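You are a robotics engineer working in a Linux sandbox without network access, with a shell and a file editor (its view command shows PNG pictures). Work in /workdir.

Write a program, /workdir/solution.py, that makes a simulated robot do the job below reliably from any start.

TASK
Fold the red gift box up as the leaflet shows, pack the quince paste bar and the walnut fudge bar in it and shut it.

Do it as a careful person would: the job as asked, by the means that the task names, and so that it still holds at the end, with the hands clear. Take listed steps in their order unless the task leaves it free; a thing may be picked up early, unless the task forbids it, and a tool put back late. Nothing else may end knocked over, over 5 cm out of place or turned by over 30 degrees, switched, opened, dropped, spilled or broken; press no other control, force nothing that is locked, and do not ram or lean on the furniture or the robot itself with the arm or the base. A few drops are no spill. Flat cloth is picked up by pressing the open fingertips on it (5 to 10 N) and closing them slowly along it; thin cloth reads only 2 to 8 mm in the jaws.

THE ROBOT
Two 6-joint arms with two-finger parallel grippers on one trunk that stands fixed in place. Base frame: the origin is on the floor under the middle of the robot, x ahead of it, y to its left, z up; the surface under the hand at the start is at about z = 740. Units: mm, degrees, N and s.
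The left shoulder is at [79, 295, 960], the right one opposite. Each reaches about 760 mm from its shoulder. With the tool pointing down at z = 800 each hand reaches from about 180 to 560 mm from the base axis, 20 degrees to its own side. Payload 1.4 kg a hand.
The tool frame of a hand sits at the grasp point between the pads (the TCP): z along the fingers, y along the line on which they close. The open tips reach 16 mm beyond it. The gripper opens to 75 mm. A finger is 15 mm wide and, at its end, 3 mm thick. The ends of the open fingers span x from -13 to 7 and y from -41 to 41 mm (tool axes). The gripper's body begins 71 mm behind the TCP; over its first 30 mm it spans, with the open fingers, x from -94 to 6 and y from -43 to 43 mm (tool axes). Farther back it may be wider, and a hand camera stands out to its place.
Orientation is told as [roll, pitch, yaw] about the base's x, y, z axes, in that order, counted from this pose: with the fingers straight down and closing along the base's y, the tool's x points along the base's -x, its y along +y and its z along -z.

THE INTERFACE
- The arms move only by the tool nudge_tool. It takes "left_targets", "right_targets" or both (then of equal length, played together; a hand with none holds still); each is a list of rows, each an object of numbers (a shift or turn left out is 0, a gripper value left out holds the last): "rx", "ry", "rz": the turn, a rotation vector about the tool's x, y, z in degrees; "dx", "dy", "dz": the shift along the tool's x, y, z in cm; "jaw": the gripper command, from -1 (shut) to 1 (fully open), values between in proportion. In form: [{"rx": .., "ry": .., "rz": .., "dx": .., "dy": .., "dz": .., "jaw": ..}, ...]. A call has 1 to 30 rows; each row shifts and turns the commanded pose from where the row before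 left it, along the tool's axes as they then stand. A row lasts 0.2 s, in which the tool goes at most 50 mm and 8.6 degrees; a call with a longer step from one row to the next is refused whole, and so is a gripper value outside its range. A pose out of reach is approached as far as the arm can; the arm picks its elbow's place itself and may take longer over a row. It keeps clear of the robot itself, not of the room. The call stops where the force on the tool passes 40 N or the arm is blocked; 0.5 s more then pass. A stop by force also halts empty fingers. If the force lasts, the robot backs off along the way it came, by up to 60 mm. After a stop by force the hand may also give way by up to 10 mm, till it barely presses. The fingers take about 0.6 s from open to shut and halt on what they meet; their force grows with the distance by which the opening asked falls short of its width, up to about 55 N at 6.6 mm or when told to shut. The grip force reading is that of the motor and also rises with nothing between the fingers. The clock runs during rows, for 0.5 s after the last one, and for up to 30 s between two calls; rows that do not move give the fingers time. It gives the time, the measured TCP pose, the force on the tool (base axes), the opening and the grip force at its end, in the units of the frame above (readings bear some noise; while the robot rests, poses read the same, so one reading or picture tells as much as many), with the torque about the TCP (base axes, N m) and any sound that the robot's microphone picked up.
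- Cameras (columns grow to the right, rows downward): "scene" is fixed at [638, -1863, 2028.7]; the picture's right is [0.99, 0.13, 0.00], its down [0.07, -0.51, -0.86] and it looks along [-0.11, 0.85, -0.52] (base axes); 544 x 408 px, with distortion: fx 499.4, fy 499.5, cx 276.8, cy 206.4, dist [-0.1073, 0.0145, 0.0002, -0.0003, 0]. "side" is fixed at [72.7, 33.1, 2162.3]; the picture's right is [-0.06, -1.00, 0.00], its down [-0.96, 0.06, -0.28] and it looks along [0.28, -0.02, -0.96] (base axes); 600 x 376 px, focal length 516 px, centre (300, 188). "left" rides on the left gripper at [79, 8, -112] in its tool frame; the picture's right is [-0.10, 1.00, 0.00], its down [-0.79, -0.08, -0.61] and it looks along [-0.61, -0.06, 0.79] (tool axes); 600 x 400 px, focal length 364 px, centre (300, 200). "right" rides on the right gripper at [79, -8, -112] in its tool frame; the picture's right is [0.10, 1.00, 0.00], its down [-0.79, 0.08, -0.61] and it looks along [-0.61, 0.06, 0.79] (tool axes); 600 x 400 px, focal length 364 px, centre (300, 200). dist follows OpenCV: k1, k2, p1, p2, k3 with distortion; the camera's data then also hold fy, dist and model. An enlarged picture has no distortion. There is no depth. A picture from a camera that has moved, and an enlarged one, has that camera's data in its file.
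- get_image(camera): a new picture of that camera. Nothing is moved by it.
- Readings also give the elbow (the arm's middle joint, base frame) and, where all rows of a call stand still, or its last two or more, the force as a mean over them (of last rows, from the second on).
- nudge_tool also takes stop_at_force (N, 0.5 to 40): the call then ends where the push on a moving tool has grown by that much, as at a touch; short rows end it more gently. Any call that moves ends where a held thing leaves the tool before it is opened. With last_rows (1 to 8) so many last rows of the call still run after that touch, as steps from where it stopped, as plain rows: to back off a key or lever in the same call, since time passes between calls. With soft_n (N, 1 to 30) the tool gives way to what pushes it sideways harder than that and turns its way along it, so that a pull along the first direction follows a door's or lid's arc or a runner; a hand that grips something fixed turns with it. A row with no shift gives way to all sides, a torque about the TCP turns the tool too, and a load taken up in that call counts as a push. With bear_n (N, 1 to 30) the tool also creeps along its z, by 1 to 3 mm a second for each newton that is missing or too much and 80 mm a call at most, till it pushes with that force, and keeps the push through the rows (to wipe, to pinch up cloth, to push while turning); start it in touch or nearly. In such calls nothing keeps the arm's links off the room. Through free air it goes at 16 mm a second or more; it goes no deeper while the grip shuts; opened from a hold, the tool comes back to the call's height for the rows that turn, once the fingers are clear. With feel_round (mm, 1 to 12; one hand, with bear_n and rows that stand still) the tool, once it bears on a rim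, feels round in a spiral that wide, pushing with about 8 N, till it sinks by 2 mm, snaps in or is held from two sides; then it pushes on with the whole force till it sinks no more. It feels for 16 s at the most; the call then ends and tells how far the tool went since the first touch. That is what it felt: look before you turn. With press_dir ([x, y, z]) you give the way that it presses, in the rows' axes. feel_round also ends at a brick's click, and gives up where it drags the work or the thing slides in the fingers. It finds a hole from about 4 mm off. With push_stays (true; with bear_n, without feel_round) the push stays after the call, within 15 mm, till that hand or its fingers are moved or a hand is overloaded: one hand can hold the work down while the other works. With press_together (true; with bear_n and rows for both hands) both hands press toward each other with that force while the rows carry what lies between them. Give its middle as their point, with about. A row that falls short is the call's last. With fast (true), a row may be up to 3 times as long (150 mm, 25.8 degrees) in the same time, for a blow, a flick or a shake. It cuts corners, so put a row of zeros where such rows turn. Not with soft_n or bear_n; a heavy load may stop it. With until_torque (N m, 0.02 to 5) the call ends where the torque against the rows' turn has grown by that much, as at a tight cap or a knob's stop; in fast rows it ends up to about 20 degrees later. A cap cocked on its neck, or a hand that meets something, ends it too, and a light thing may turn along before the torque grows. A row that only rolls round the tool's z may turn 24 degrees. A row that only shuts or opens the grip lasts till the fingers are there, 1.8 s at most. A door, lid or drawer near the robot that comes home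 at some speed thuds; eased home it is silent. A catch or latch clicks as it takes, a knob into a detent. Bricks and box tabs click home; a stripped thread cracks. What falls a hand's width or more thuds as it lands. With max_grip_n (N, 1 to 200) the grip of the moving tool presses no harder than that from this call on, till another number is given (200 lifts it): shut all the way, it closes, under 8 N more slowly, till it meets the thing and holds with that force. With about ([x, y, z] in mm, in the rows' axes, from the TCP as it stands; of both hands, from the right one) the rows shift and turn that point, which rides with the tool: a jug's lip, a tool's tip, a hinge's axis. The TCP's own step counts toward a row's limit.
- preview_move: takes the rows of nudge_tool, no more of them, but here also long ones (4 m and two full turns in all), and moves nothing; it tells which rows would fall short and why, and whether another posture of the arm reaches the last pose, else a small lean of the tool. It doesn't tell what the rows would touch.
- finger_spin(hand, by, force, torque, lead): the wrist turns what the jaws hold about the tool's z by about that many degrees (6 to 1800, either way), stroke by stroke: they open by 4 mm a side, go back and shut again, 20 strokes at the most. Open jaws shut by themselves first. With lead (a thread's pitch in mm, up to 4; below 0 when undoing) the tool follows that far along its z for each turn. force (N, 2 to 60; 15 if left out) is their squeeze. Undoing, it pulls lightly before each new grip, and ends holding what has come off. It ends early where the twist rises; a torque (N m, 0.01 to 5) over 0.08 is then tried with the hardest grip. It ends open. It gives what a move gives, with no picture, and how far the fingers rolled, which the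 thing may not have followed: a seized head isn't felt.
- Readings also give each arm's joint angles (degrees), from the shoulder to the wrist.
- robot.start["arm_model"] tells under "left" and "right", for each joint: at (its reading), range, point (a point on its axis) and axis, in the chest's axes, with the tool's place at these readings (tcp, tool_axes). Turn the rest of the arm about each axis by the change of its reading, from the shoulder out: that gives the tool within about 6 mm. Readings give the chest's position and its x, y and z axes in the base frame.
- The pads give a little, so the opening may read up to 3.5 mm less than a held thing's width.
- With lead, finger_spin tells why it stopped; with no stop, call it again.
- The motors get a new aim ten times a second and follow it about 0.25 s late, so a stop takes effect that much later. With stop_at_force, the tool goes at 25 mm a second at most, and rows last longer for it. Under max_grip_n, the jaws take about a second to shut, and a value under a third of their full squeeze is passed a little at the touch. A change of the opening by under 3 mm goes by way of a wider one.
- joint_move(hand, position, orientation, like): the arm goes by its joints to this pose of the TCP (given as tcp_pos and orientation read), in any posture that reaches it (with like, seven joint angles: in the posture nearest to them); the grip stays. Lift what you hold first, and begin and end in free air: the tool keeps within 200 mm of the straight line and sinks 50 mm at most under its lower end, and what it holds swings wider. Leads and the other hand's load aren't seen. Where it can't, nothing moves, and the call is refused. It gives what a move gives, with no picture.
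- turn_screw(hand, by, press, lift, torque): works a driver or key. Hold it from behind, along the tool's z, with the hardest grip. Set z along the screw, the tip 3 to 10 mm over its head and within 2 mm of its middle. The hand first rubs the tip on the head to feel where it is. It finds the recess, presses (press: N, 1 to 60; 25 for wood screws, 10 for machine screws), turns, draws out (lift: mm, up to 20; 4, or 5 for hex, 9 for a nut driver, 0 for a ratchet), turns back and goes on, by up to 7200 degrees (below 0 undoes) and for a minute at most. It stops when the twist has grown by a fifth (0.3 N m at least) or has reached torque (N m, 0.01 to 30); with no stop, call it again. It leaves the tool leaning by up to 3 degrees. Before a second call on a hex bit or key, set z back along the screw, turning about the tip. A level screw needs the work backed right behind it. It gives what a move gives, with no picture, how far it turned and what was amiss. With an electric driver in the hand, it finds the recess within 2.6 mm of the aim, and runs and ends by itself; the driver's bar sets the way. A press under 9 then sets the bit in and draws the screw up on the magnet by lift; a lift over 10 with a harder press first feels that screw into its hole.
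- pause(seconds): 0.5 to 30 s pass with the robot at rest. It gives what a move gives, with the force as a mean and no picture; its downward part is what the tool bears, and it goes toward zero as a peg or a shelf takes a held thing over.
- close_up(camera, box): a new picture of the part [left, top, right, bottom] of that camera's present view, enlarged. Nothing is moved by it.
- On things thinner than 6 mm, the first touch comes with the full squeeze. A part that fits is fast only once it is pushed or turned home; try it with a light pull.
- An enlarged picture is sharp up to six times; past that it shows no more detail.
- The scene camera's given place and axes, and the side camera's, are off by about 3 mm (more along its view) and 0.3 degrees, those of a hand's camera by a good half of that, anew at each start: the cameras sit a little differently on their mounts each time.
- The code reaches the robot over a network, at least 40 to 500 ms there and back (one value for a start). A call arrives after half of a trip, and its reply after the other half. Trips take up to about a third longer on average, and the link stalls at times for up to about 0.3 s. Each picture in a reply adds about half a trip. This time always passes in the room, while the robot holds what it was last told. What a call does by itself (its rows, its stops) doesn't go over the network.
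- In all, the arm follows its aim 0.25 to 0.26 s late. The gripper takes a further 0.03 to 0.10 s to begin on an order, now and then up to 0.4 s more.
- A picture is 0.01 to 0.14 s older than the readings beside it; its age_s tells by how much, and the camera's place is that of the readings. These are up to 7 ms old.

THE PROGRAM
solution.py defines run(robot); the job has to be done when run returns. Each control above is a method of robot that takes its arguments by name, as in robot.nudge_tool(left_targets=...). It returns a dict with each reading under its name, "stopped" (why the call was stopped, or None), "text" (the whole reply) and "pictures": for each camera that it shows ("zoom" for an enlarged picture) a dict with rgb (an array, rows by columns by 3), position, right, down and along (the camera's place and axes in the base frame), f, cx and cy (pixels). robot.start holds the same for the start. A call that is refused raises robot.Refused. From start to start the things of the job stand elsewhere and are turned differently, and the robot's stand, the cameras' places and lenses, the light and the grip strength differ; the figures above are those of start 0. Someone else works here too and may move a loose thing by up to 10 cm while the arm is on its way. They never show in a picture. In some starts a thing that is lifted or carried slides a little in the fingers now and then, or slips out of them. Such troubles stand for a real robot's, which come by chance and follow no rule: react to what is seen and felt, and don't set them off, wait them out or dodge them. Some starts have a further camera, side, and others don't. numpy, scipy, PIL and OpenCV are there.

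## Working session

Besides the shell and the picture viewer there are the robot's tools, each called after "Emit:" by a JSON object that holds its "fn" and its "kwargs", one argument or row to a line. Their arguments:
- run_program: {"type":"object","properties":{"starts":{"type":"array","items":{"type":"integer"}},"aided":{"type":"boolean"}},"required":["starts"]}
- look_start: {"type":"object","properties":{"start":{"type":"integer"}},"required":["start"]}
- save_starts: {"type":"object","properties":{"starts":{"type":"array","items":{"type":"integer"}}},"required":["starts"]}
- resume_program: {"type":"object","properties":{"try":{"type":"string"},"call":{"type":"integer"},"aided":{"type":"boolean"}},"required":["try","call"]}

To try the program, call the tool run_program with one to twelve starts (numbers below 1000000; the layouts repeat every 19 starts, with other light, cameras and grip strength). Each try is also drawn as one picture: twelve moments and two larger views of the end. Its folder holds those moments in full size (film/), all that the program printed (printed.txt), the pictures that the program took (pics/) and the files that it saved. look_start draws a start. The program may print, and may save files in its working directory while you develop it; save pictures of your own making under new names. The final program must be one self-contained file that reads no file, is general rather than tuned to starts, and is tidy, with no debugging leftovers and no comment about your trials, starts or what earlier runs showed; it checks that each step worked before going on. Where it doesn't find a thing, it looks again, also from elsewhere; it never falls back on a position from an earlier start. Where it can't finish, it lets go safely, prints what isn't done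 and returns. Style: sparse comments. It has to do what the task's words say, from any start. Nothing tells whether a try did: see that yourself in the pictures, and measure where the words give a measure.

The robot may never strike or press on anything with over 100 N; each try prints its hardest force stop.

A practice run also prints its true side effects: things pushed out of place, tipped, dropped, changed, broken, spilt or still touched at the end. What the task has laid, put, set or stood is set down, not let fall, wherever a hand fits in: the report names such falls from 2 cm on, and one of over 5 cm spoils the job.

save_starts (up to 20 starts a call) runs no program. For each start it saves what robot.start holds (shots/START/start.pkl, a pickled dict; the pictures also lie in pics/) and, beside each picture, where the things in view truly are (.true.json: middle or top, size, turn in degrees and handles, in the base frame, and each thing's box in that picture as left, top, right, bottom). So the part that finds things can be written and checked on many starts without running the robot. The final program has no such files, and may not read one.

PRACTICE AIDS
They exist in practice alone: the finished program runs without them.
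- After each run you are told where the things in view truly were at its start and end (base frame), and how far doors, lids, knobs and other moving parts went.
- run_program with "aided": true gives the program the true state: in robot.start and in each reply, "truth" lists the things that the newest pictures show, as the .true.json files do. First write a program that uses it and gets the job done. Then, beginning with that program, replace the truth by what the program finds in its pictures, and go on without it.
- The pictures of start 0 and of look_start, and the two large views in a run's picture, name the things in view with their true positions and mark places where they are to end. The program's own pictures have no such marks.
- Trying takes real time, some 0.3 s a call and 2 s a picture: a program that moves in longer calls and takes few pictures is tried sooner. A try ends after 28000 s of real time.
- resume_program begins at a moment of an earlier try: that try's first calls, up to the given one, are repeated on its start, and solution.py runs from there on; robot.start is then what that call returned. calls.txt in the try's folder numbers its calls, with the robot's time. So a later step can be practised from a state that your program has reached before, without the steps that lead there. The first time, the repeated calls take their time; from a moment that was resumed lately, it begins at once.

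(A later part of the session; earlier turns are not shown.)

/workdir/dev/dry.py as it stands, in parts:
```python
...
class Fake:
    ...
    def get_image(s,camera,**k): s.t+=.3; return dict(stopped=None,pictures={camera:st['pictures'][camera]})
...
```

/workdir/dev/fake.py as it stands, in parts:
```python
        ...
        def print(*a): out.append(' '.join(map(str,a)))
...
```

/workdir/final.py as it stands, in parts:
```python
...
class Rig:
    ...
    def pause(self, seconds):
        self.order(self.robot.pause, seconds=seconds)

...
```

```bash
cd /workdir; cp -r dev bak/dev_ctx17b; cp final.py bak/final_b.py; ls runs/101_start86 | grep -v mark; for s in 86 94; do tail -9 runs/101_start$s/dev.txt | sed -E 's/(inner|top|outer|fear|bear)[LR]=[-0-9.]+ //g'| cut -c1-170; done; grep -H -B2 "Starting" runs/101_*/dev.txt | sed -E 's/\|.*box/box/' | cut -c1-160; for f in runs/101_*/dev.txt; do echo $f $(grep "^off" $f | grep -o " lid=[0-9]*") $(tail -3 $f | grep "^see" | cut -d' ' -f13-); done
```

```text
calls.txt
dev.txt
film
film.png
log.pkl
pics
printed.txt
seen.pkl
solution.py
in l 335 tip (-10 -8 93) err (0 1 3) F (0 1 5) w35.7 | front=86 back=91 wingL=90 lid=65 tuck=134 wingR=90 box 435,-6,741 -88 0
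open l 336 tip (-9 -10 79) err (-2 -4 4) F (1 1 4) w74.8 | front=86 back=91 wingL=90 lid=77 tuck=99 wingR=90 box 434,-6,741 -88 0
see 337 sh 0.82/318 at 433 -1 -88 d -1 5 0.3 lid=82(+5) tuck=105(+6)
close l 338 tip (-8 -16 61) err (0 5 6) F (-7 -1 19) w74.7 | front=86 back=91 wingL=90 lid=91 tuck=88 wingR=90 box 429,-4,741 -88 0
held l 339 tip (-9 -15 61) err (-1 5 6) F (-6 -1 18) w74.8 | front=86 back=91 wingL=90 lid=91 tuck=88 wingR=90 box 429,-5,741 -88 0
off l 340 tip (-9 -13 134) err (0 3 3) F (0 0 -1) w74.8 | front=86 back=91 wingL=90 lid=89 tuck=90 wingR=90 box 429,-5,741 -88 0
see 343 sh 0.94/730 at 428 -3 -88 d -1 2 -0.2 back=91 lid=88 tuck=90
The box is folded, packed and shut.
real time 981.2 calls 343
in l 347 tip (-17 -14 88) err (-3 5 7) F (0 1 3) w37.0 | front=86 back=91 wingL=91 lid=68 tuck=124 wingR=90 box 436,-13,741 -91 0
open l 348 tip (-16 -14 77) err (-4 -2 6) F (0 1 4) w75.2 | front=85 wingL=91 lid=78 tuck=98 wingR=90 box 435,-13,741 -91 0
see 349 sh 0.88/337 at 433 0 -89 d -2 13 1.8 lid=82(+4) tuck=99(+1)
close l 350 tip (-15 -20 59) err (-3 7 8) F (-6 -1 18) w75.2 | front=85 wingL=91 lid=91 tuck=88 wingR=90 box 431,-10,741 -89 0
held l 351 tip (-15 -21 59) err (-3 7 8) F (-6 0 17) w75.2 | front=85 wingL=91 lid=91 tuck=88 wingR=90 box 431,-11,741 -89 0
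off l 352 tip (-19 -18 133) err (1 4 4) F (0 -1 -3) w75.2 | front=85 wingL=91 lid=91 tuck=89 wingR=90 box 431,-11,741 -89 0
see 355 sh 0.89/595 at 427 0 -88 d -4 11 1.5 back=91 lid=90 tuck=86
The box is folded, packed and shut.
real time 1068.1 calls 355
runs/101_start79/dev.txt-home r 232 tip (74 6 28) err (1 -6 -2) F (-2 3 -2) w8.4 box 425,-7,741 -91 0
runs/101_start79/dev.txt-light r 234 tip (73 2 28) err (1 -1 2) F (0 1 1) w10.4 box 425,-8,741 -91 0
runs/101_start79/dev.txt:Starting over: stopped in row 6 (right hand): the force on the tool passed its limit at 40 N (the readings are from after the stop); th
--
runs/101_start81/dev.txt-MARK lock_right_inner_wall 214 t 499.8 real 717
runs/101_start81/dev.txt-roll 0 r 216 tip (86 -7 117) err (8 6 -4) F (1 1 -2) w0.1 box 426,3,741 -89 0
runs/101_start81/dev.txt:Starting over: stopped in row 3 (left hand): the force on the tool passed its limit at 40 N (the readings are from after the stop); the
--
runs/101_start83/dev.txt-engaged r 102 tip (61 291 1) err (-3 -8 -3) F (5 7 12) w74.9 box 430,33,742 -174 0
runs/101_start83/dev.txt-under r 103 tip (59 258 33) err (-2 1 2) F (1 -1 1) w75.0 box 430,33,742 -174 0
runs/101_start83/dev.txt:Starting over: an edge of the blank could not be lifted
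--
runs/101_start91/dev.txt-bar 256 quince moved 6 at 491 440 140 ([482.0, 429.0, 749.0], 139.0)
runs/101_start91/dev.txt-gripped l 258 tip (-447 72 5) err (-2 1 2) F (1 -2 3) w51.7 box 417,-10,741 -90 0
runs/101_start91/dev.txt:Starting over: the quince paste bar has slipped from the fingers
--
runs/101_start92/dev.txt-down l 225 tip (-96 -1 19) err (4 9 7) F (-2 -6 28) w8.8 box 413,-5,741 -90 0
runs/101_start92/dev.txt-light l 228 tip (-93 0 24) err (2 7 6) F (0 1 1) w9.2 box 413,-4,742 -90 0
runs/101_start92/dev.txt:Starting over: stopped in row 8 (left hand): the force on the tool passed its limit at 40 N (the readings are from after the stop); the
runs/101_start79/dev.txt lid=91 back=92 lid=88 tuck=88
runs/101_start80/dev.txt lid=91 back=91 lid=90 tuck=88
runs/101_start81/dev.txt lid=91 back=92 lid=90 tuck=87
runs/101_start83/dev.txt lid=91 back=92 lid=90 tuck=88
runs/101_start86/dev.txt lid=89 back=91 lid=88 tuck=90
runs/101_start88/dev.txt lid=91 back=92 lid=90 tuck=89
runs/101_start89/dev.txt lid=91 back=92 lid=92 tuck=86
runs/101_start90/dev.txt lid=91 back=92 lid=90 tuck=88
runs/101_start91/dev.txt lid=91 back=92 lid=90 tuck=88
runs/101_start92/dev.txt lid=91 back=91 lid=90 tuck=86
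runs/101_start93/dev.txt lid=91 back=92 lid=90 tuck=88
runs/101_start94/dev.txt lid=91 back=91 lid=90 tuck=86
```

View /workdir/runs/101_start86/film.png

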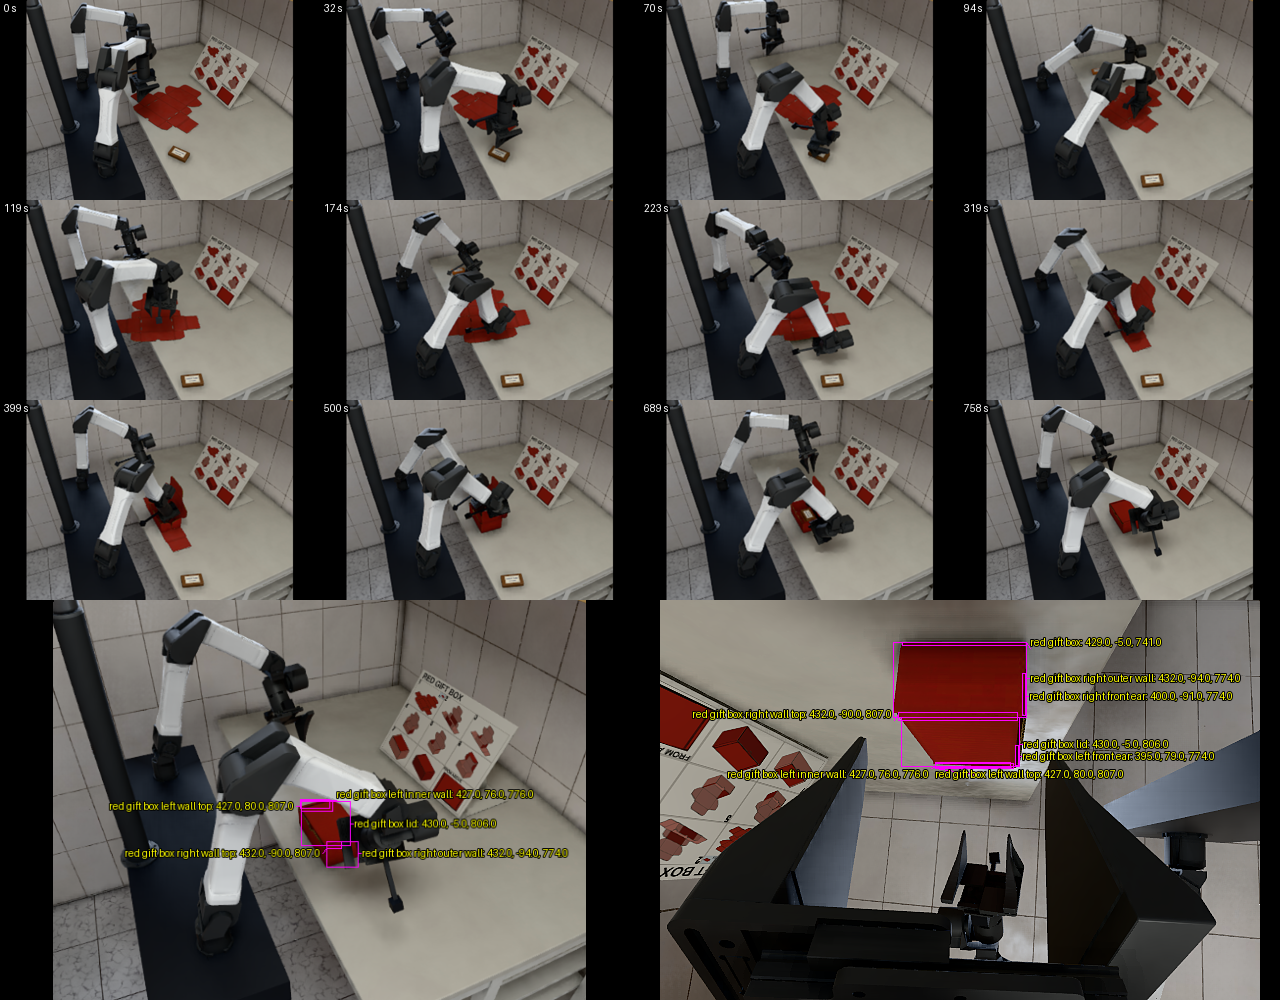

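```bash
cd /workdir; awk '/MARK lay_blank/,/MARK raise_front/' runs/101_start83/dev.txt | grep -v "^slide\|^pushed" | cut -c1-150 | head -42; cat > solution.py <<'E'
def run(robot):
    for i in range(5):
        r = robot.get_image(camera='left')
        print([(t['name'][13:], t['now']) for t in r.get('truth', []) if t['name'][13:] in ('lid', 'back wall', 'tuck flap')], [t['centre'] for t in r.get('truth', []) if 'wing' in t['name']])
        robot.pause(seconds=30)
E
```

```text
MARK lay_blank_ready 48 t 101.1 real 123
glance 52 3 gain 936 of 189029
caged l 53 tip (149 -53 -2) err (-5 2 0) F (4 -5 7) w0.1 |  box 502,71,742 128 0
caged r 53 tip (-78 231 1) err (-5 0 -3) F (-1 5 3) w0.0 |  box 502,71,742 128 0
see 65 sh 0.83/548 at 417 28 183 d -9 -2 0.0 
MARK raise_back_wall 65 t 130.2 real 168
glance 68 3 gain 188 of 84818
hold l 69 tip (43 -71 -3) err (-4 1 3) F (0 -2 24) w0.1 | outerR=-2.0 fearR=-1.4 box 426,30,741 -177 0
engaged r 71 tip (42 286 1) err (-4 -4 -3) F (0 6 9) w74.9 | outerR=-2.0 fearR=-1.4 box 426,30,741 -177 0
scoop up r 72 tip (40 274 47) err (-2 -3 1) F (0 9 -2) w74.9 | outerR=-2.0 fearR=-1.4 back=5 lid=8 tuck=3 box 426,30,741 -177 0
scoop r 73 tip (42 296 24) err (-3 0 2) F (0 -1 2) w74.8 | outerR=-2.0 fearR=-1.4 tuck=1.1 box 426,30,742 -177 0
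engaged r 75 tip (42 289 1) err (-3 -7 -3) F (2 7 11) w75.1 | outerR=-1.9 fearR=-1.4 tuck=1.1 box 426,30,742 -177 0
under r 76 tip (42 278 25) err (3 -18 10) F (0 4 2) w75.0 | outerR=-1.9 fearR=-1.4 back=2.6 lid=3 front=0.5 tuck=1.0 box 427,31,742 -176 0
engaged r 80 tip (47 289 1) err (-3 -6 -3) F (-2 9 -2) w74.8 | outerR=-1.9 fearR=-1.4 tuck=1.0 box 427,31,742 -176 0
scoop up r 81 tip (45 274 48) err (-1 -2 0) F (0 8 -2) w74.8 | outerR=-1.9 fearR=-1.4 back=5 lid=8 tuck=3 box 427,31,742 -176 0
scoop r 82 tip (47 295 24) err (-2 0 2) F (-1 0 2) w74.6 | outerR=-1.9 fearR=-1.4 tuck=1.1 box 427,31,742 -176 0
engaged r 84 tip (47 291 1) err (-3 -9 -3) F (3 8 12) w74.9 | outerR=-1.9 fearR=-1.3 tuck=1.1 box 427,31,742 -176 0
under r 85 tip (48 277 25) err (1 -17 10) F (0 4 1) w74.8 | outerR=-1.9 fearR=-1.3 back=2.5 lid=3 tuck=1.1 box 428,32,742 -175 0
engaged r 89 tip (56 292 1) err (-6 -10 -3) F (3 7 10) w75.1 | outerR=-1.9 fearR=-1.3 tuck=1.1 box 428,32,742 -175 0
scoop up r 90 tip (55 274 47) err (-4 -2 1) F (1 9 -2) w75.1 | outerR=-1.9 fearR=-1.3 back=5 lid=8 tuck=3 box 428,32,742 -175 0
scoop r 91 tip (55 296 24) err (-3 0 2) F (0 0 2) w74.7 | outerR=-1.9 fearR=-1.3 tuck=1.1 box 428,32,742 -175 0
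engaged r 93 tip (54 291 1) err (-3 -8 -3) F (2 9 10) w74.7 | outerR=-1.9 fearR=-1.3 tuck=1.1 box 428,32,742 -175 0
under r 94 tip (51 278 25) err (1 -17 10) F (1 5 2) w74.6 | outerR=-1.9 fearR=-1.3 back=2.7 lid=3 tuck=1.1 box 430,33,742 -175 0
engaged r 98 tip (57 292 1) err (-4 -9 -3) F (3 8 10) w75.1 | outerR=-1.9 fearR=-1.3 tuck=1.1 box 430,33,742 -175 0
scoop up r 99 tip (54 274 48) err (-2 -2 0) F (-1 9 0) w75.1 | outerR=-1.9 fearR=-1.3 back=5 lid=8 tuck=3 box 430,33,742 -175 0
scoop r 100 tip (62 295 23) err (-4 0 3) F (-1 0 2) w74.7 | outerR=-1.9 fearR=-1.3 tuck=1.1 box 430,33,742 -174 0
engaged r 102 tip (61 291 1) err (-3 -8 -3) F (5 7 12) w74.9 | outerR=-1.9 fearR=-1.3 tuck=1.1 box 430,33,742 -174 0
under r 103 tip (59 258 33) err (-2 1 2) F (1 -1 1) w75.0 | outerR=-1.9 fearR=-1.3 tuck=1.1 box 430,33,742 -174 0
Starting over: an edge of the blank could not be lifted
see 114 sh 0.85/545 at 420 32 186 d -9 -1 -0.2 back=-0(+0) front=-0(-0) lid=0(-0) bearL=-1 bearR=1(+1)
glance 117 0 gain 0 of 84379
hold l 118 tip (44 -73 -3) err (-5 2 3) F (1 -2 26) w0.1 | outerR=-1.8 fearR=-1.3 tuck=1.1 box 429,33,742 -174 0
engaged r 120 tip (42 286 1) err (-2 -5 -3) F (2 7 9) w74.9 | outerR=-1.8 fearR=-1.3 tuck=1.1 box 429,33,742 -174 0
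scoop up r 121 tip (41 273 48) err (-1 -3 0) F (1 9 -1) w74.9 | outerR=-1.8 fearR=-1.3 back=5 lid=8 tuck=3 box 429,33,742 -174 0
scoop r 122 tip (41 294 25) err (-1 -1 1) F (0 0 2) w74.7 | outerR=-1.8 fearR=-1.3 tuck=1.1 box 429,33,742 -174 0
engaged r 124 tip (42 288 1) err (-2 -7 -3) F (3 7 10) w74.9 | outerR=-1.8 fearR=-1.3 tuck=1.1 box 429,33,742 -174 0
under r 125 tip (42 277 26) err (3 -19 9) F (1 4 1) w74.8 | outerR=-1.8 fearR=-1.3 back=2.8 lid=3 front=0.5 tuck=1.1 box 430,34,742 -173 0
engaged r 129 tip (48 288 1) err (-2 -7 -3) F (2 7 9) w75.0 | outerR=-1.8 fearR=-1.3 tuck=1.0 box 430,34,742 -173 0
scoop up r 130 tip (47 274 47) err (-1 -3 1) F (1 9 -2) w75.0 | outerR=-1.8 fearR=-1.3 back=5 lid=8 tuck=3 box 430,35,742 -173 0
scoop r 131 tip (48 296 24) err (-2 -1 2) F (-1 0 2) w74.8 | outerR=-1.8 fearR=-1.3 tuck=1.1 box 430,35,742 -173 0
engaged r 133 tip (48 290 1) err (-2 -8 -3) F (2 8 10) w75.5 | outerR=-1.8 fearR=-1.2 tuck=1.1 box 430,35,742 -173 0
under r 134 tip (44 277 26) err (3 -18 9) F (1 4 2) w75.4 | outerR=-1.7 fearR=-1.2 back=2.7 lid=3 front=0.6 tuck=1.1 box 431,35,742 -173 1
```

Emit:
{"fn": "resume_program", "kwargs": {
  "try": "101_start86",
  "call": 343,
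  "aided": true
}}

```text
start 86: the program ran to its end; ended at 912 s after 10 calls; force stops 0; side effects: none; picture: runs/102_start86/film.png
truly, at the start (base frame, mm): red gift box middle [448.0, 83.0, 741.0], turned -67.0 degrees; quince paste bar middle [451.0, 516.0, 749.0], turned -7.0 degrees; red gift box inside top [452.0, 85.0, 743.0], turned -67.0 degrees; walnut fudge bar middle [390.0, -251.0, 749.0], turned -54.0 degrees; red gift box left inner wall middle [374.0, 260.0, 741.0], turned to 0.0 degrees (shut 90.0, open 0.0); red gift box left wall top middle [388.0, 228.0, 741.0], turned to 0.0 degrees (shut 90.0, open 0.0); red gift box left front ear middle [328.0, 151.0, 741.0], turned to -0.0 degrees (shut 90.0, open 0.0); red gift box left outer wall middle [402.0, 195.0, 741.0], turned to -0.0 degrees (shut 90.0, open 0.0); red gift box front wall middle [368.0, 50.0, 741.0], turned to 0.0 degrees (shut 90.0, open 0.0); red gift box right front ear middle [411.0, -50.0, 741.0], turned to -0.0 degrees (shut 90.0, open 0.0); red gift box left back ear middle [485.0, 216.0, 741.0], turned to 0.0 degrees (shut 90.0, open 0.0); red gift box right outer wall middle [494.0, -29.0, 741.0], turned to -0.0 degrees (shut 90.0, open 0.0); red gift box right wall top middle [508.0, -62.0, 741.0], turned to 0.0 degrees (shut 90.0, open 0.0); red gift box right inner wall middle [522.0, -94.0, 741.0], turned to 0.0 degrees (shut 90.0, open 0.0); red gift box back wall middle [528.0, 116.0, 741.0], turned to -0.0 degrees (shut 90.0, open 0.0); red gift box left lid wing middle [568.0, 242.0, 741.0], turned to 0.0 degrees (shut 90.0, open 0.0)
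truly, at the end (base frame, mm): red gift box middle [429.0, -5.0, 741.0], turned -88.0 degrees; quince paste bar middle [440.0, 0.0, 752.0], turned -87.0 degrees; walnut fudge bar middle [439.0, -8.0, 771.0], turned 91.0 degrees; red gift box right wall top middle [432.0, -90.0, 807.0], turned to 80.7 degrees (shut 90.0, open 0.0); red gift box left wall top middle [427.0, 80.0, 807.0], turned to 80.8 degrees (shut 90.0, open 0.0); red gift box right outer wall middle [432.0, -94.0, 774.0], turned to 89.6 degrees (shut 90.0, open 0.0); red gift box right front ear middle [400.0, -91.0, 774.0], turned to 89.5 degrees (shut 90.0, open 0.0); red gift box right lid wing middle [432.0, -82.0, 782.0], turned to 89.5 degrees (shut 90.0, open 0.0); red gift box right inner wall middle [432.0, -86.0, 776.0], turned to 98.6 degrees (shut 90.0, open 0.0); red gift box left outer wall middle [427.0, 83.0, 774.0], turned to 89.6 degrees (shut 90.0, open 0.0); red gift box right back ear middle [461.0, -89.0, 772.0], turned to 89.5 degrees (shut 90.0, open 0.0); red gift box left lid wing middle [428.0, 72.0, 783.0], turned to 89.6 degrees (shut 90.0, open 0.0); red gift box left front ear middle [395.0, 79.0, 774.0], turned to 89.5 degrees (shut 90.0, open 0.0); red gift box left inner wall middle [427.0, 76.0, 776.0], turned to 98.5 degrees (shut 90.0, open 0.0); red gift box left back ear middle [457.0, 81.0, 772.0], turned to 89.5 degrees (shut 90.0, open 0.0); red gift box lid middle [430.0, -5.0, 806.0], turned to 88.9 degrees (shut 90.0, open 0.0)
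truly, parts that move: red gift box left inner wall turns from 90 (shut) to 0 (open) degrees: 0 at the start, -0.1 to 110.2 on the way, 98.5 at the end; red gift box left wall top turns from 90 (shut) to 0 (open) degrees: 0 at the start, -0.2 to 99.4 on the way, 80.8 at the end; red gift box left front ear turns from 90 (shut) to 0 (open) degrees: -0 at the start, -29.5 to 156.2 on the way, 89.5 at the end; red gift box left outer wall turns from 90 (shut) to 0 (open) degrees: -0 at the start, -1.2 to 90.4 on the way, 89.6 at the end; red gift box front wall turns from 90 (shut) to 0 (open) degrees: 0 at the start, 0 to 147.5 on the way, 86.4 at the end; red gift box right front ear turns from 90 (shut) to 0 (open) degrees: -0 at the start, -29.5 to 151.2 on the way, 89.5 at the end; red gift box left back ear turns from 90 (shut) to 0 (open) degrees: 0 at the start, -34.8 to 153.1 on the way, 89.5 at the end; red gift box right outer wall turns from 90 (shut) to 0 (open) degrees: -0 at the start, -0.1 to 90.4 on the way, 89.6 at the end
[] [[428.0, 72.0, 783.0], [432.0, -82.0, 782.0]]
[] [[432.0, -82.0, 782.0], [428.0, 72.0, 783.0]]
[] [[432.0, -82.0, 782.0], [428.0, 72.0, 783.0]]
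[] [[432.0, -82.0, 782.0], [428.0, 72.0, 783.0]]
[] [[432.0, -82.0, 782.0], [428.0, 72.0, 783.0]]
```

```bash
cd /workdir && python3 assemble.py /workdir/solution.py && wc solution.py && diff solution.py bak/final_b.py | head && sed -n 1,420p solution.py
```

```text
1768 lines, longest 157
 1768 11184 88797 solution.py
"""Folds the red gift box, packs the two bars in it and shuts it.

Both arms are first calibrated on the flat blank. A model of the blank's panels and creases is then fitted to the
hands' pictures after each action, and the action is repeated until the pictures show its result.
"""
import re
from contextlib import contextmanager, suppress
from copy import copy
from functools import cached_property, partial
from itertools import chain, product

import numpy as np
import cv2
from scipy.ndimage import map_coordinates
from scipy.optimize import least_squares
from scipy.spatial.transform import Rotation

DOWN = np.diag([-1.0, 1.0, -1.0])
REAL = [0, 1, 3, 4, 5, 6]


def vec(*a):
    return np.array(a, float)


def unit(v):
    v = np.asarray(v, float)
    return v / np.linalg.norm(v)


def expm(w):
    return cv2.Rodrigues(np.asarray(w, float))[0]


def logm(R):
    return Rotation.from_matrix(R).as_rotvec()


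def turn(axis, deg):
    return expm(unit(axis) * np.radians(deg))


def from_rpy(rpy):
    return Rotation.from_euler('xyz', rpy, degrees=True).as_matrix() @ DOWN


def to_rpy(R):
    return Rotation.from_matrix(R @ DOWN).as_euler('xyz', degrees=True)


class Chain:
    """Kinematics of one arm in the base frame; joint angles in radians."""

    def __init__(self, model, chest):
        self.q0 = np.radians(np.array(model['at'])[REAL])
        self.lo, self.hi = np.radians(np.array(model['range'])[REAL]).T
        self.points = np.array(model['point'])[REAL] + chest
        self.axes = [unit(a) for a in np.array(model['axis'])[REAL]]
        self.tcp = np.array(model['tcp']) + chest
        self.tool = Rotation.from_matrix(np.array(model['tool_axes']).T).as_matrix()

    def fk(self, q):
        R, t = np.eye(3), np.zeros(3)
        axes, points = [], []
        for a, c, d in zip(self.axes, self.points, q - self.q0):
            axes.append(R @ a)
            points.append(R @ c + t)
            E = expm(a * d)
            R, t = R @ E, t + R @ (c - E @ c)
        p = R @ self.tcp + t
        axes, points = np.array(axes), np.array(points)
        J = np.hstack([np.cross(axes, p - points), axes]).T
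        return p, R @ self.tool, J, points

    def ik(self, p, R, q, clip=True):
        q = np.array(q, float)
        w = vec(1, 1, 1, 200, 200, 200)
        for _ in range(40):
            p1, R1, J, _ = self.fk(q)
            e = np.r_[p - p1, logm(R @ R1.T)] * w
            if np.linalg.norm(e) < 0.01:
                break
            J = J * w[:, None]
            dq = np.linalg.solve(J.T @ J + 25 * np.eye(6), J.T @ e)
            q += dq * min(1, 0.5 / np.abs(dq).max())
            if clip:
                q = np.clip(q, self.lo, self.hi)
        return q, np.linalg.norm(e)


# The blank, in its own frame: u to the right, v towards the lid, w up from the table.
TABLE = 740.0
CARD = 2.6


def mirrored(half):
    return half + [(-u, v) for u, v in half[::-1]]


def blank_panels():
    """name: (parent, point on the crease, direction of the crease, outline)"""
    ear = [(84.9, 57.2), (131.6, 57.4), (135.3, 61.2), (135.3, 101.5), (110.3, 115.5), (84.9, 117.3)]
    wing = [(76.6, 122.5), (87.6, 124), (99.3, 129.5), (111, 138.8), (122.6, 151.8), (133.6, 167.1),
            (133.6, 198.1), (76.6, 217.9)]
    panels = {
        'base': (None, (0, 0), (1, 0), mirrored([(88.3, -54.1), (88.3, 54.1)])),
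        'front': ('base', (0, -54.1), (-1, 0), mirrored(
            [(4, -109), (9.3, -112.8), (11, -119.2), (86, -119.2), (86, -54.1)])),
        'back': ('base', (0, 54.1), (1, 0), mirrored([(86, 54.1), (86, 120)])),
        'lid': ('back', (0, 118.8), (1, 0), mirrored([(77.8, 118.8), (77.8, 225.1)])),
        'tuck': ('lid', (0, 223.9), (1, 0), mirrored(
            [(72.8, 223.9), (72.8, 261), (71.1, 269.6), (66.2, 276.9), (58.9, 281.8), (50.3, 283.5)])),
    }
    for s, n in ((1, 'R'), (-1, 'L')):
        for name, parent, at, outline in (
                ('fear', 'front', 84.9, [(u, -v) for u, v in ear[::-1]]),
                ('bear', 'back', 84.9, ear),
                ('wing', 'lid', 76.6, wing),
                ('outer', 'base', 88.3, [(88.3, -54.3), (99, -55.5), (154.6, -55.5), (154.6, 55.5), (99, 55.5), (88.3, 54.3)]),
                ('top', 'outer' + n, 153.4, [(153.4, -51.5), (160, -51.5), (160, 51.5), (153.4, 51.5)]),
                ('inner', 'top' + n, 160.0, [(160, -51.5), (223.7, -48.3), (223.7, 48.3), (160, 51.5)])):
            panels[name + n] = (parent, (s * at, 0), (0, -s), [(s * u, v) for u, v in outline[::s]])
    return panels


PANELS = blank_panels()
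CREASES = list(PANELS)[1:]


def panel_poses(folds):
    """Turn and shift of each panel from the flat blank, for fold angles in degrees."""
    poses = {}
    for name, (parent, at, axis, _) in PANELS.items():
        R, t = poses[parent] if parent else (np.eye(3), np.zeros(3))
        angle = folds.get(name, 0)
        if angle:
            c, E = vec(*at, CARD / 2), turn((*axis, 0), angle)
            R, t = R @ E, t + R @ (c - E @ c)
        poses[name] = R, t
    return poses


def blank_chart():
    """The number of the panel at each square millimetre of the flat blank."""
    chart = np.full((600, 600), -1)
    for i, panel in enumerate(PANELS.values()):
        chart[cv2.fillPoly(np.zeros(chart.shape, np.uint8), [np.int32(np.round(panel[3])) + 300], 1) > 0] = i
    return chart


def panel_at(points):
    u, v = np.moveaxis(np.clip(points[..., :2] + 300.5, 0, 599).astype(int), -1, 0)
    return CHART[v, u]


def rim_samples(step=4.0):
    """Points round each panel at half the card's thickness: the point, the outward normal, the panel, whether it is a cut."""
    names, rows = list(PANELS), []
    for i, (name, (parent, _, _, outline)) in enumerate(PANELS.items()):
        for a, b in zip(outline, outline[1:] + outline[:1]):
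            a, b = vec(*a, CARD / 2), vec(*b, CARD / 2)
            count, out = int(round(np.linalg.norm(b - a) / step)), np.cross(unit(b - a), (0, 0, 1))
            for p in (a + (b - a) * (k + 0.5) / count for k in range(count)):
                j = panel_at(p + 2 * out)
                rows.append((p, out, i, j < 0 or (names[j] != parent and PANELS[names[j]][0] != name)))
    return map(np.array, zip(*rows))


CHART = blank_chart()
RIM, RIM_OUT, RIM_PANEL, RIM_CUT = rim_samples()
CORNERS = [np.array([(u, v, w) for u, v in panel[3] for w in (0, CARD)]) for panel in PANELS.values()]


class Box:
    """Where a thing lies on the table and, for the box, how far each crease is folded."""

    def __init__(self, x, y, yaw, **folds):
        self.state = dict(x=x, y=y, yaw=yaw, **folds)
        self.R, self.t = turn((0, 0, 1), yaw), vec(x, y, TABLE)

    def __getitem__(self, name):
        return self.state.get(name, 0.0)

    def but(self, **changes):
        return Box(**{**self.state, **changes})

    def at(self, u, v, w=0.0):
        return self.R @ vec(u, v, w) + self.t

    def local(self, p):
        return (p - self.t) @ self.R

    @cached_property
    def panels(self):
        return {name: (self.R @ R, self.R @ t + self.t) for name, (R, t) in panel_poses(self.state).items()}

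    @cached_property
    def stacked(self):
        return tuple(map(np.array, zip(*self.panels.values())))

    def on_rim(self, points, which=slice(None)):
        """Takes points beside the rim's samples from the flat blank into the base frame."""
        R, t = (a[RIM_PANEL[which]] for a in self.stacked)
        return np.einsum('nij,nj->ni', R, points) + t


class View:
    """A picture without distortion and its camera's pose."""

    def __init__(self, picture):
        self.f, self.c = picture['f'], vec(picture['cx'], picture['cy'])
        self.rgb = picture['rgb']
        if 'dist' in picture:
            K = np.array([[self.f, 0, self.c[0] - 0.5], [0, picture['fy'], self.c[1] - 0.5], [0, 0, 1]])
            self.rgb = cv2.undistort(self.rgb, K, np.array(picture['dist'], float))
        self.p = vec(*picture['position'])
        self.R = Rotation.from_matrix(np.c_[picture['right'], picture['down'], picture['along']]).as_matrix()
        self.smooth = cv2.GaussianBlur(self.rgb.astype(np.float32), (0, 0), 0.8)
        r, g, b = np.moveaxis(self.smooth, 2, 0)
        self.excess = r - np.maximum(g, b)
        self.red = self.excess / (r + 15)
        self.kraft = cv2.morphologyEx((g - b) / (r + 20), cv2.MORPH_TOPHAT, np.ones((7, 7)))
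        self.slope = np.gradient(np.log(r + 15))[::-1]
        self.cover([])

    def cover(self, solids):
        """Marks where these convex solids hide the table."""
        solids = [solid for solid in solids if ((solid - self.p) @ self.R[:, 2]).min() > 15]
        self.hidden = cv2.dilate(self.outline(solids), np.ones((9, 9)))
        self.evidence = np.where(self.red > 0.42, 1, self.hidden - np.float32(1)).astype(np.float32)

    @cached_property
    def wrapper(self):
        """How deep an orange or brown each pixel is, beside the table's colour; 0 if it is neither."""
        r, g, b = np.moveaxis(self.smooth / (np.median(self.smooth[(self.hidden == 0) & (self.red < 0.42)], axis=0) + 1), 2, 0)
        depth = (r - b) / (r + 0.1)
        return depth * ((depth > 0.2) & (g - b > 0.27 * (r - b)) & (g > 0.38 * r) & (self.hidden == 0))

    def project(self, X, shift=None):
        p, R = self.p, self.R
        if shift is not None:
            p, R = p + shift[:3], expm(np.radians(shift[3:])) @ R
        d = (X - p) @ R
        return self.f * d[..., :2] / np.maximum(d[..., 2:], 5.0) + self.c

    def sample(self, image, x, outside=np.nan):
        return map_coordinates(image, [x[..., 1] - 0.5, x[..., 0] - 0.5], order=1, cval=outside)

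    def outline(self, solids, shift=None):
        mask = np.zeros(self.red.shape, np.uint8)
        for solid in solids:
            corners = np.int32(np.clip(self.project(solid, shift) - 0.5, -2e4, 2e4) * 8)
            cv2.fillConvexPoly(mask, cv2.convexHull(corners), 1, shift=3)
        return mask

    def silhouette(self, box, shift=None):
        return self.outline([corners @ R.T + t for corners, R, t in zip(CORNERS, *box.stacked)], shift)

    def rims(self, box, shift):
        """The rim's samples in sight: their numbers, pixels and outward normals, and whether a cut shows its brown core there."""
        P, (R, t) = box.on_rim(RIM), box.stacked
        eye = (self.p - t)[:, None] @ R
        ray = (P - t[:, None]) @ R - eye
        s = (CARD / 2 - eye[..., 2]) / (ray[..., 2] + 1e-9)
        behind = (panel_at(eye + s[..., None] * ray) == np.arange(len(R))[:, None]) & (s > 0) & (s < 0.99)
        x = self.project(P, shift)
        i = np.flatnonzero(~behind.any(0) & (self.sample(self.hidden, x, 1) == 0))
        out, ahead = (box.on_rim(RIM[i] + d, i) for d in (RIM_OUT[i], np.cross(RIM_OUT[i], (0, 0, 1))))
        n = (self.project(ahead, shift) - x[i])[:, ::-1] * (-1, 1)
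        n *= (np.sign(((self.project(out, shift) - x[i]) * n).sum(1)) / (np.linalg.norm(n, axis=1) + 1e-9))[:, None]
        facing = ((out - P[i]) * (self.p - P[i])).sum(1) / np.linalg.norm(self.p - P[i], axis=1)
        return i, x[i], n, RIM_CUT[i] & (facing > 0.4)

    def agreement(self, box, shift, edges):
        """How well the box covers the red, and, if asked, how well its rims lie on edges; in square pixels."""
        score = float((self.evidence * self.silhouette(box, shift)).sum())
        if edges:
            _, x, n, core = self.rims(box, shift)
            line = x + vec(-2, 0, 2)[:, None, None] * n
            step = np.abs(sum(self.sample(slope, line, 0) * across for slope, across in zip(self.slope, n.T))).max(0)
            ridge = self.sample(self.kraft, line[:, core], 0).max(0)
            score += 10 * (np.minimum(step / 0.06, 1) - 0.4).sum() + 25 * (np.minimum(ridge / 0.09, 1) - 0.5).sum()
        return score

    def matches(self, box, shift, reach):
        """Pairs rim points with the nearest brown ridge or, on the outline, the nearest end of the red.

        Returns their numbers, points, normals and partners, and how many were sought."""
        i, x, n, core = self.rims(box, shift)
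        up = self.project(box.on_rim(RIM[i] + vec(0, 0, CARD / 2), i), shift) - x
        face = np.sign((up * n).sum(1))[:, None]
        mask = self.silhouette(box, shift)
        border = np.all([self.sample(mask, x + face * up + d * n, 1) == 0 for d in (2.5, 5)], 0)
        core &= reach < 10
        steps = np.arange(-reach - 4, reach + 4.01, 0.5)
        line = x[:, None] + steps[:, None] * n[:, None]
        red, kraft, hidden = (self.sample(image, line, outside) for image, outside in ((self.red, np.nan), (self.kraft, 0), (self.hidden, 1)))
        ends = (red[:, 7:-8] > 0.42) & (red[:, 8:-7] <= 0.42) & (red[:, 15:] < 0.33) & (hidden[:, 15:] == 0)
        ridges = (kraft[:, 7:-8] > 0.05) & (kraft[:, 7:-8] >= kraft[:, 6:-9]) & (kraft[:, 7:-8] > kraft[:, 8:-7])
        core &= ridges.any(1) | ~border
        hits = np.where(core[:, None], ridges, ends & border[:, None])
        j = np.flatnonzero(hits.any(1))
        k = np.where(hits[j], np.abs(steps[7:-8]), 1e9).argmin(1) + 7
        window = steps[k, None] + np.arange(-2, 3.1, 0.5)
        fall = np.maximum(-np.diff(self.sample(self.excess, x[j, None] + window[..., None] * n[j, None], 0)), 1e-6) ** 2
        offset = np.where(core[j], steps[k], (fall * (window[:, 1:] - 0.25)).sum(1) / fall.sum(1))
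        P = RIM[i] + face * ~core[:, None] * vec(0, 0, CARD / 2)
        return i[j], P[j], n[j], x[j] + offset[:, None] * n[j], (core | border).sum()


def climb(score, thing, step, finest, turning):
    """Slides and turns a thing, in ever finer steps, to where it scores best."""
    best = score(thing)
    while step > finest:
        tries = [thing.but(**{name: thing[name] + s * step * k}) for name, k in (('x', 1), ('y', 1), ('yaw', turning)) for s in (1, -1)]
        scores = [score(other) for other in tries]
        if max(scores) > best:
            best, thing = max(scores), tries[np.argmax(scores)]
        else:
            step /= 2
    return thing, best


class Fit:
    """The box as some views show it, and the small shifts of their cameras."""

    def __init__(self, views, box):
        self.views, self.box, self.shifts = views, box, np.zeros((len(views), 6))
        self.close, self.share = 0, 0.0

    def score(self, box, edges=True):
        return sum(view.agreement(box, shift, edges) for view, shift in zip(self.views, self.shifts))

    def scan(self, name, angles):
        """Takes the crease's best angle; it has to be clearly better to be far from the present one."""
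        now = self.box[name]
        self.box = max((self.box.but(**{name: angle}) for angle in [now, *angles]),
                       key=lambda box: self.score(box) - min(120, 6 * abs(box[name] - now)))

    def refine(self, free, slack, reaches):
        """Fits the `free` values (name: spread) and each camera's pose (spread `slack`) to the edges."""
        start, names = self.box, list(free)
        spread = np.r_[list(free.values()), np.repeat(np.array(slack * len(self.views), float), 3)]
        x = np.r_[np.zeros(len(names)), self.shifts.ravel()] / spread

        def unpack(x):
            x = x * spread
            return start.but(**{n: start[n] + d for n, d in zip(names, x)}), x[len(names):].reshape(-1, 6)

        def errors(x):
            box, shifts = unpack(x)
            return np.concatenate([((view.project(box.on_rim(P, i), shift) - to) * n).sum(1)
                                   for view, shift, (i, P, n, to, _) in zip(self.views, shifts, found)])
        for reach in reaches:
            found = [view.matches(self.box, shift, reach) for view, shift in zip(self.views, self.shifts)]
            for _ in range(3):
                e = errors(x)
                J = np.array([errors(x + d) - e for d in np.eye(len(x)) * 1e-4]).T * 1e4
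                w = 0.3 / (max(reach / 5, 0.7) ** 2 + e ** 2)
                x = x - np.linalg.solve(J.T @ (J * w[:, None]) + np.eye(len(x)), J.T @ (w * e) + x)
            self.box, self.shifts = unpack(x)
        self.close = (np.abs(errors(x)) < 1.5).sum()
        self.share = self.close / max(sum(match[-1] for match in found), 60)


SIDE_STATES = (0, 0, 0), (43, 5, 5), (51, 54, 59), (90, 52, 63), (90, 80, 100)


def follow_box(views, box, names):
    """Finds the box near its expected state; the named creases may have any angle."""
    starts = [box]
    for n in 'LR':
        if 'inner' + n in names:
            starts = [box.but(**dict(zip(('outer' + n, 'top' + n, 'inner' + n), state))) for state in SIDE_STATES]
    fits = [Fit(views, start) for start in starts]
    place = {'x': 20, 'y': 20, 'yaw': 10}
    for fit in fits:
        fit.box = climb(lambda box: fit.score(box, False), fit.box, 24, 2, 0.5)[0]
        fit.refine(place, (1.5, 0.3), (8, 5))
    fit = max(fits, key=lambda fit: fit.score(fit.box))
    for offset in 0, 2:
        for name in names:
            if 'inner' not in name:
                fit.scan(name, np.arange(-20, 125, 4) + offset)
        fit.refine({**place, **{name: 6 if name in names else 1.5 for name in CREASES}}, (1.5, 0.3), (8, 5, 3))
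        if fit.share > 0.8:
            break
    if fit.box['lid'] > 70:
        # The edges of a shut lid are drawn to those of the walls.
        fit.scan('lid', range(70, 97, 2))
    return fit


def hunt_box(views, box):
    """The box's rough place when it is far from where it was."""
    fit = Fit(views, box)
    starts = [box.but(x=box['x'] + dx, y=box['y'] + dy, yaw=box['yaw'] + by)
              for dx, dy, by in product((-100, 0, 100), (-130, 0, 130), (-45, 0, 45))]
    return max((climb(lambda box: fit.score(box, False), start, 32, 5, 0.5) for start in starts), key=lambda result: result[1])[0]


def table_grid(around, span, step, height):
    x, y = np.meshgrid(*[np.arange(-span, span + 1, step)] * 2)
    return np.dstack([around[0] + x, around[1] + y, np.full_like(x, TABLE + height)])


def search_blank(views):
    """The flat blank's rough place, by template, and the share of it that shows red."""
    grid = table_grid((600, 0), 680, 4.0, CARD)
    seen = [view.sample(view.evidence, view.project(grid), 0) for view in views]
    score = np.float32(np.max(seen, 0) + 0.3 * np.minimum(np.min(seen, 0), 0) * (np.max(seen, 0) <= 0))
    best = 0.0, None
    for yaw in range(-180, 180, 5):
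        shape = np.zeros((161, 161), np.float32)
        for panel in PANELS.values():
            outline = np.array(panel[3]) @ turn((0, 0, 1), yaw)[:2, :2].T
            cv2.fillPoly(shape, [np.int32(np.round(outline / 4 + 80))], 1)
        kernel = 2 * shape - cv2.dilate(shape, np.ones((9, 9)))
        _, top, _, (i, j) = cv2.minMaxLoc(cv2.filter2D(score, -1, kernel, borderType=cv2.BORDER_CONSTANT))
        top /= np.abs(kernel).sum()
```

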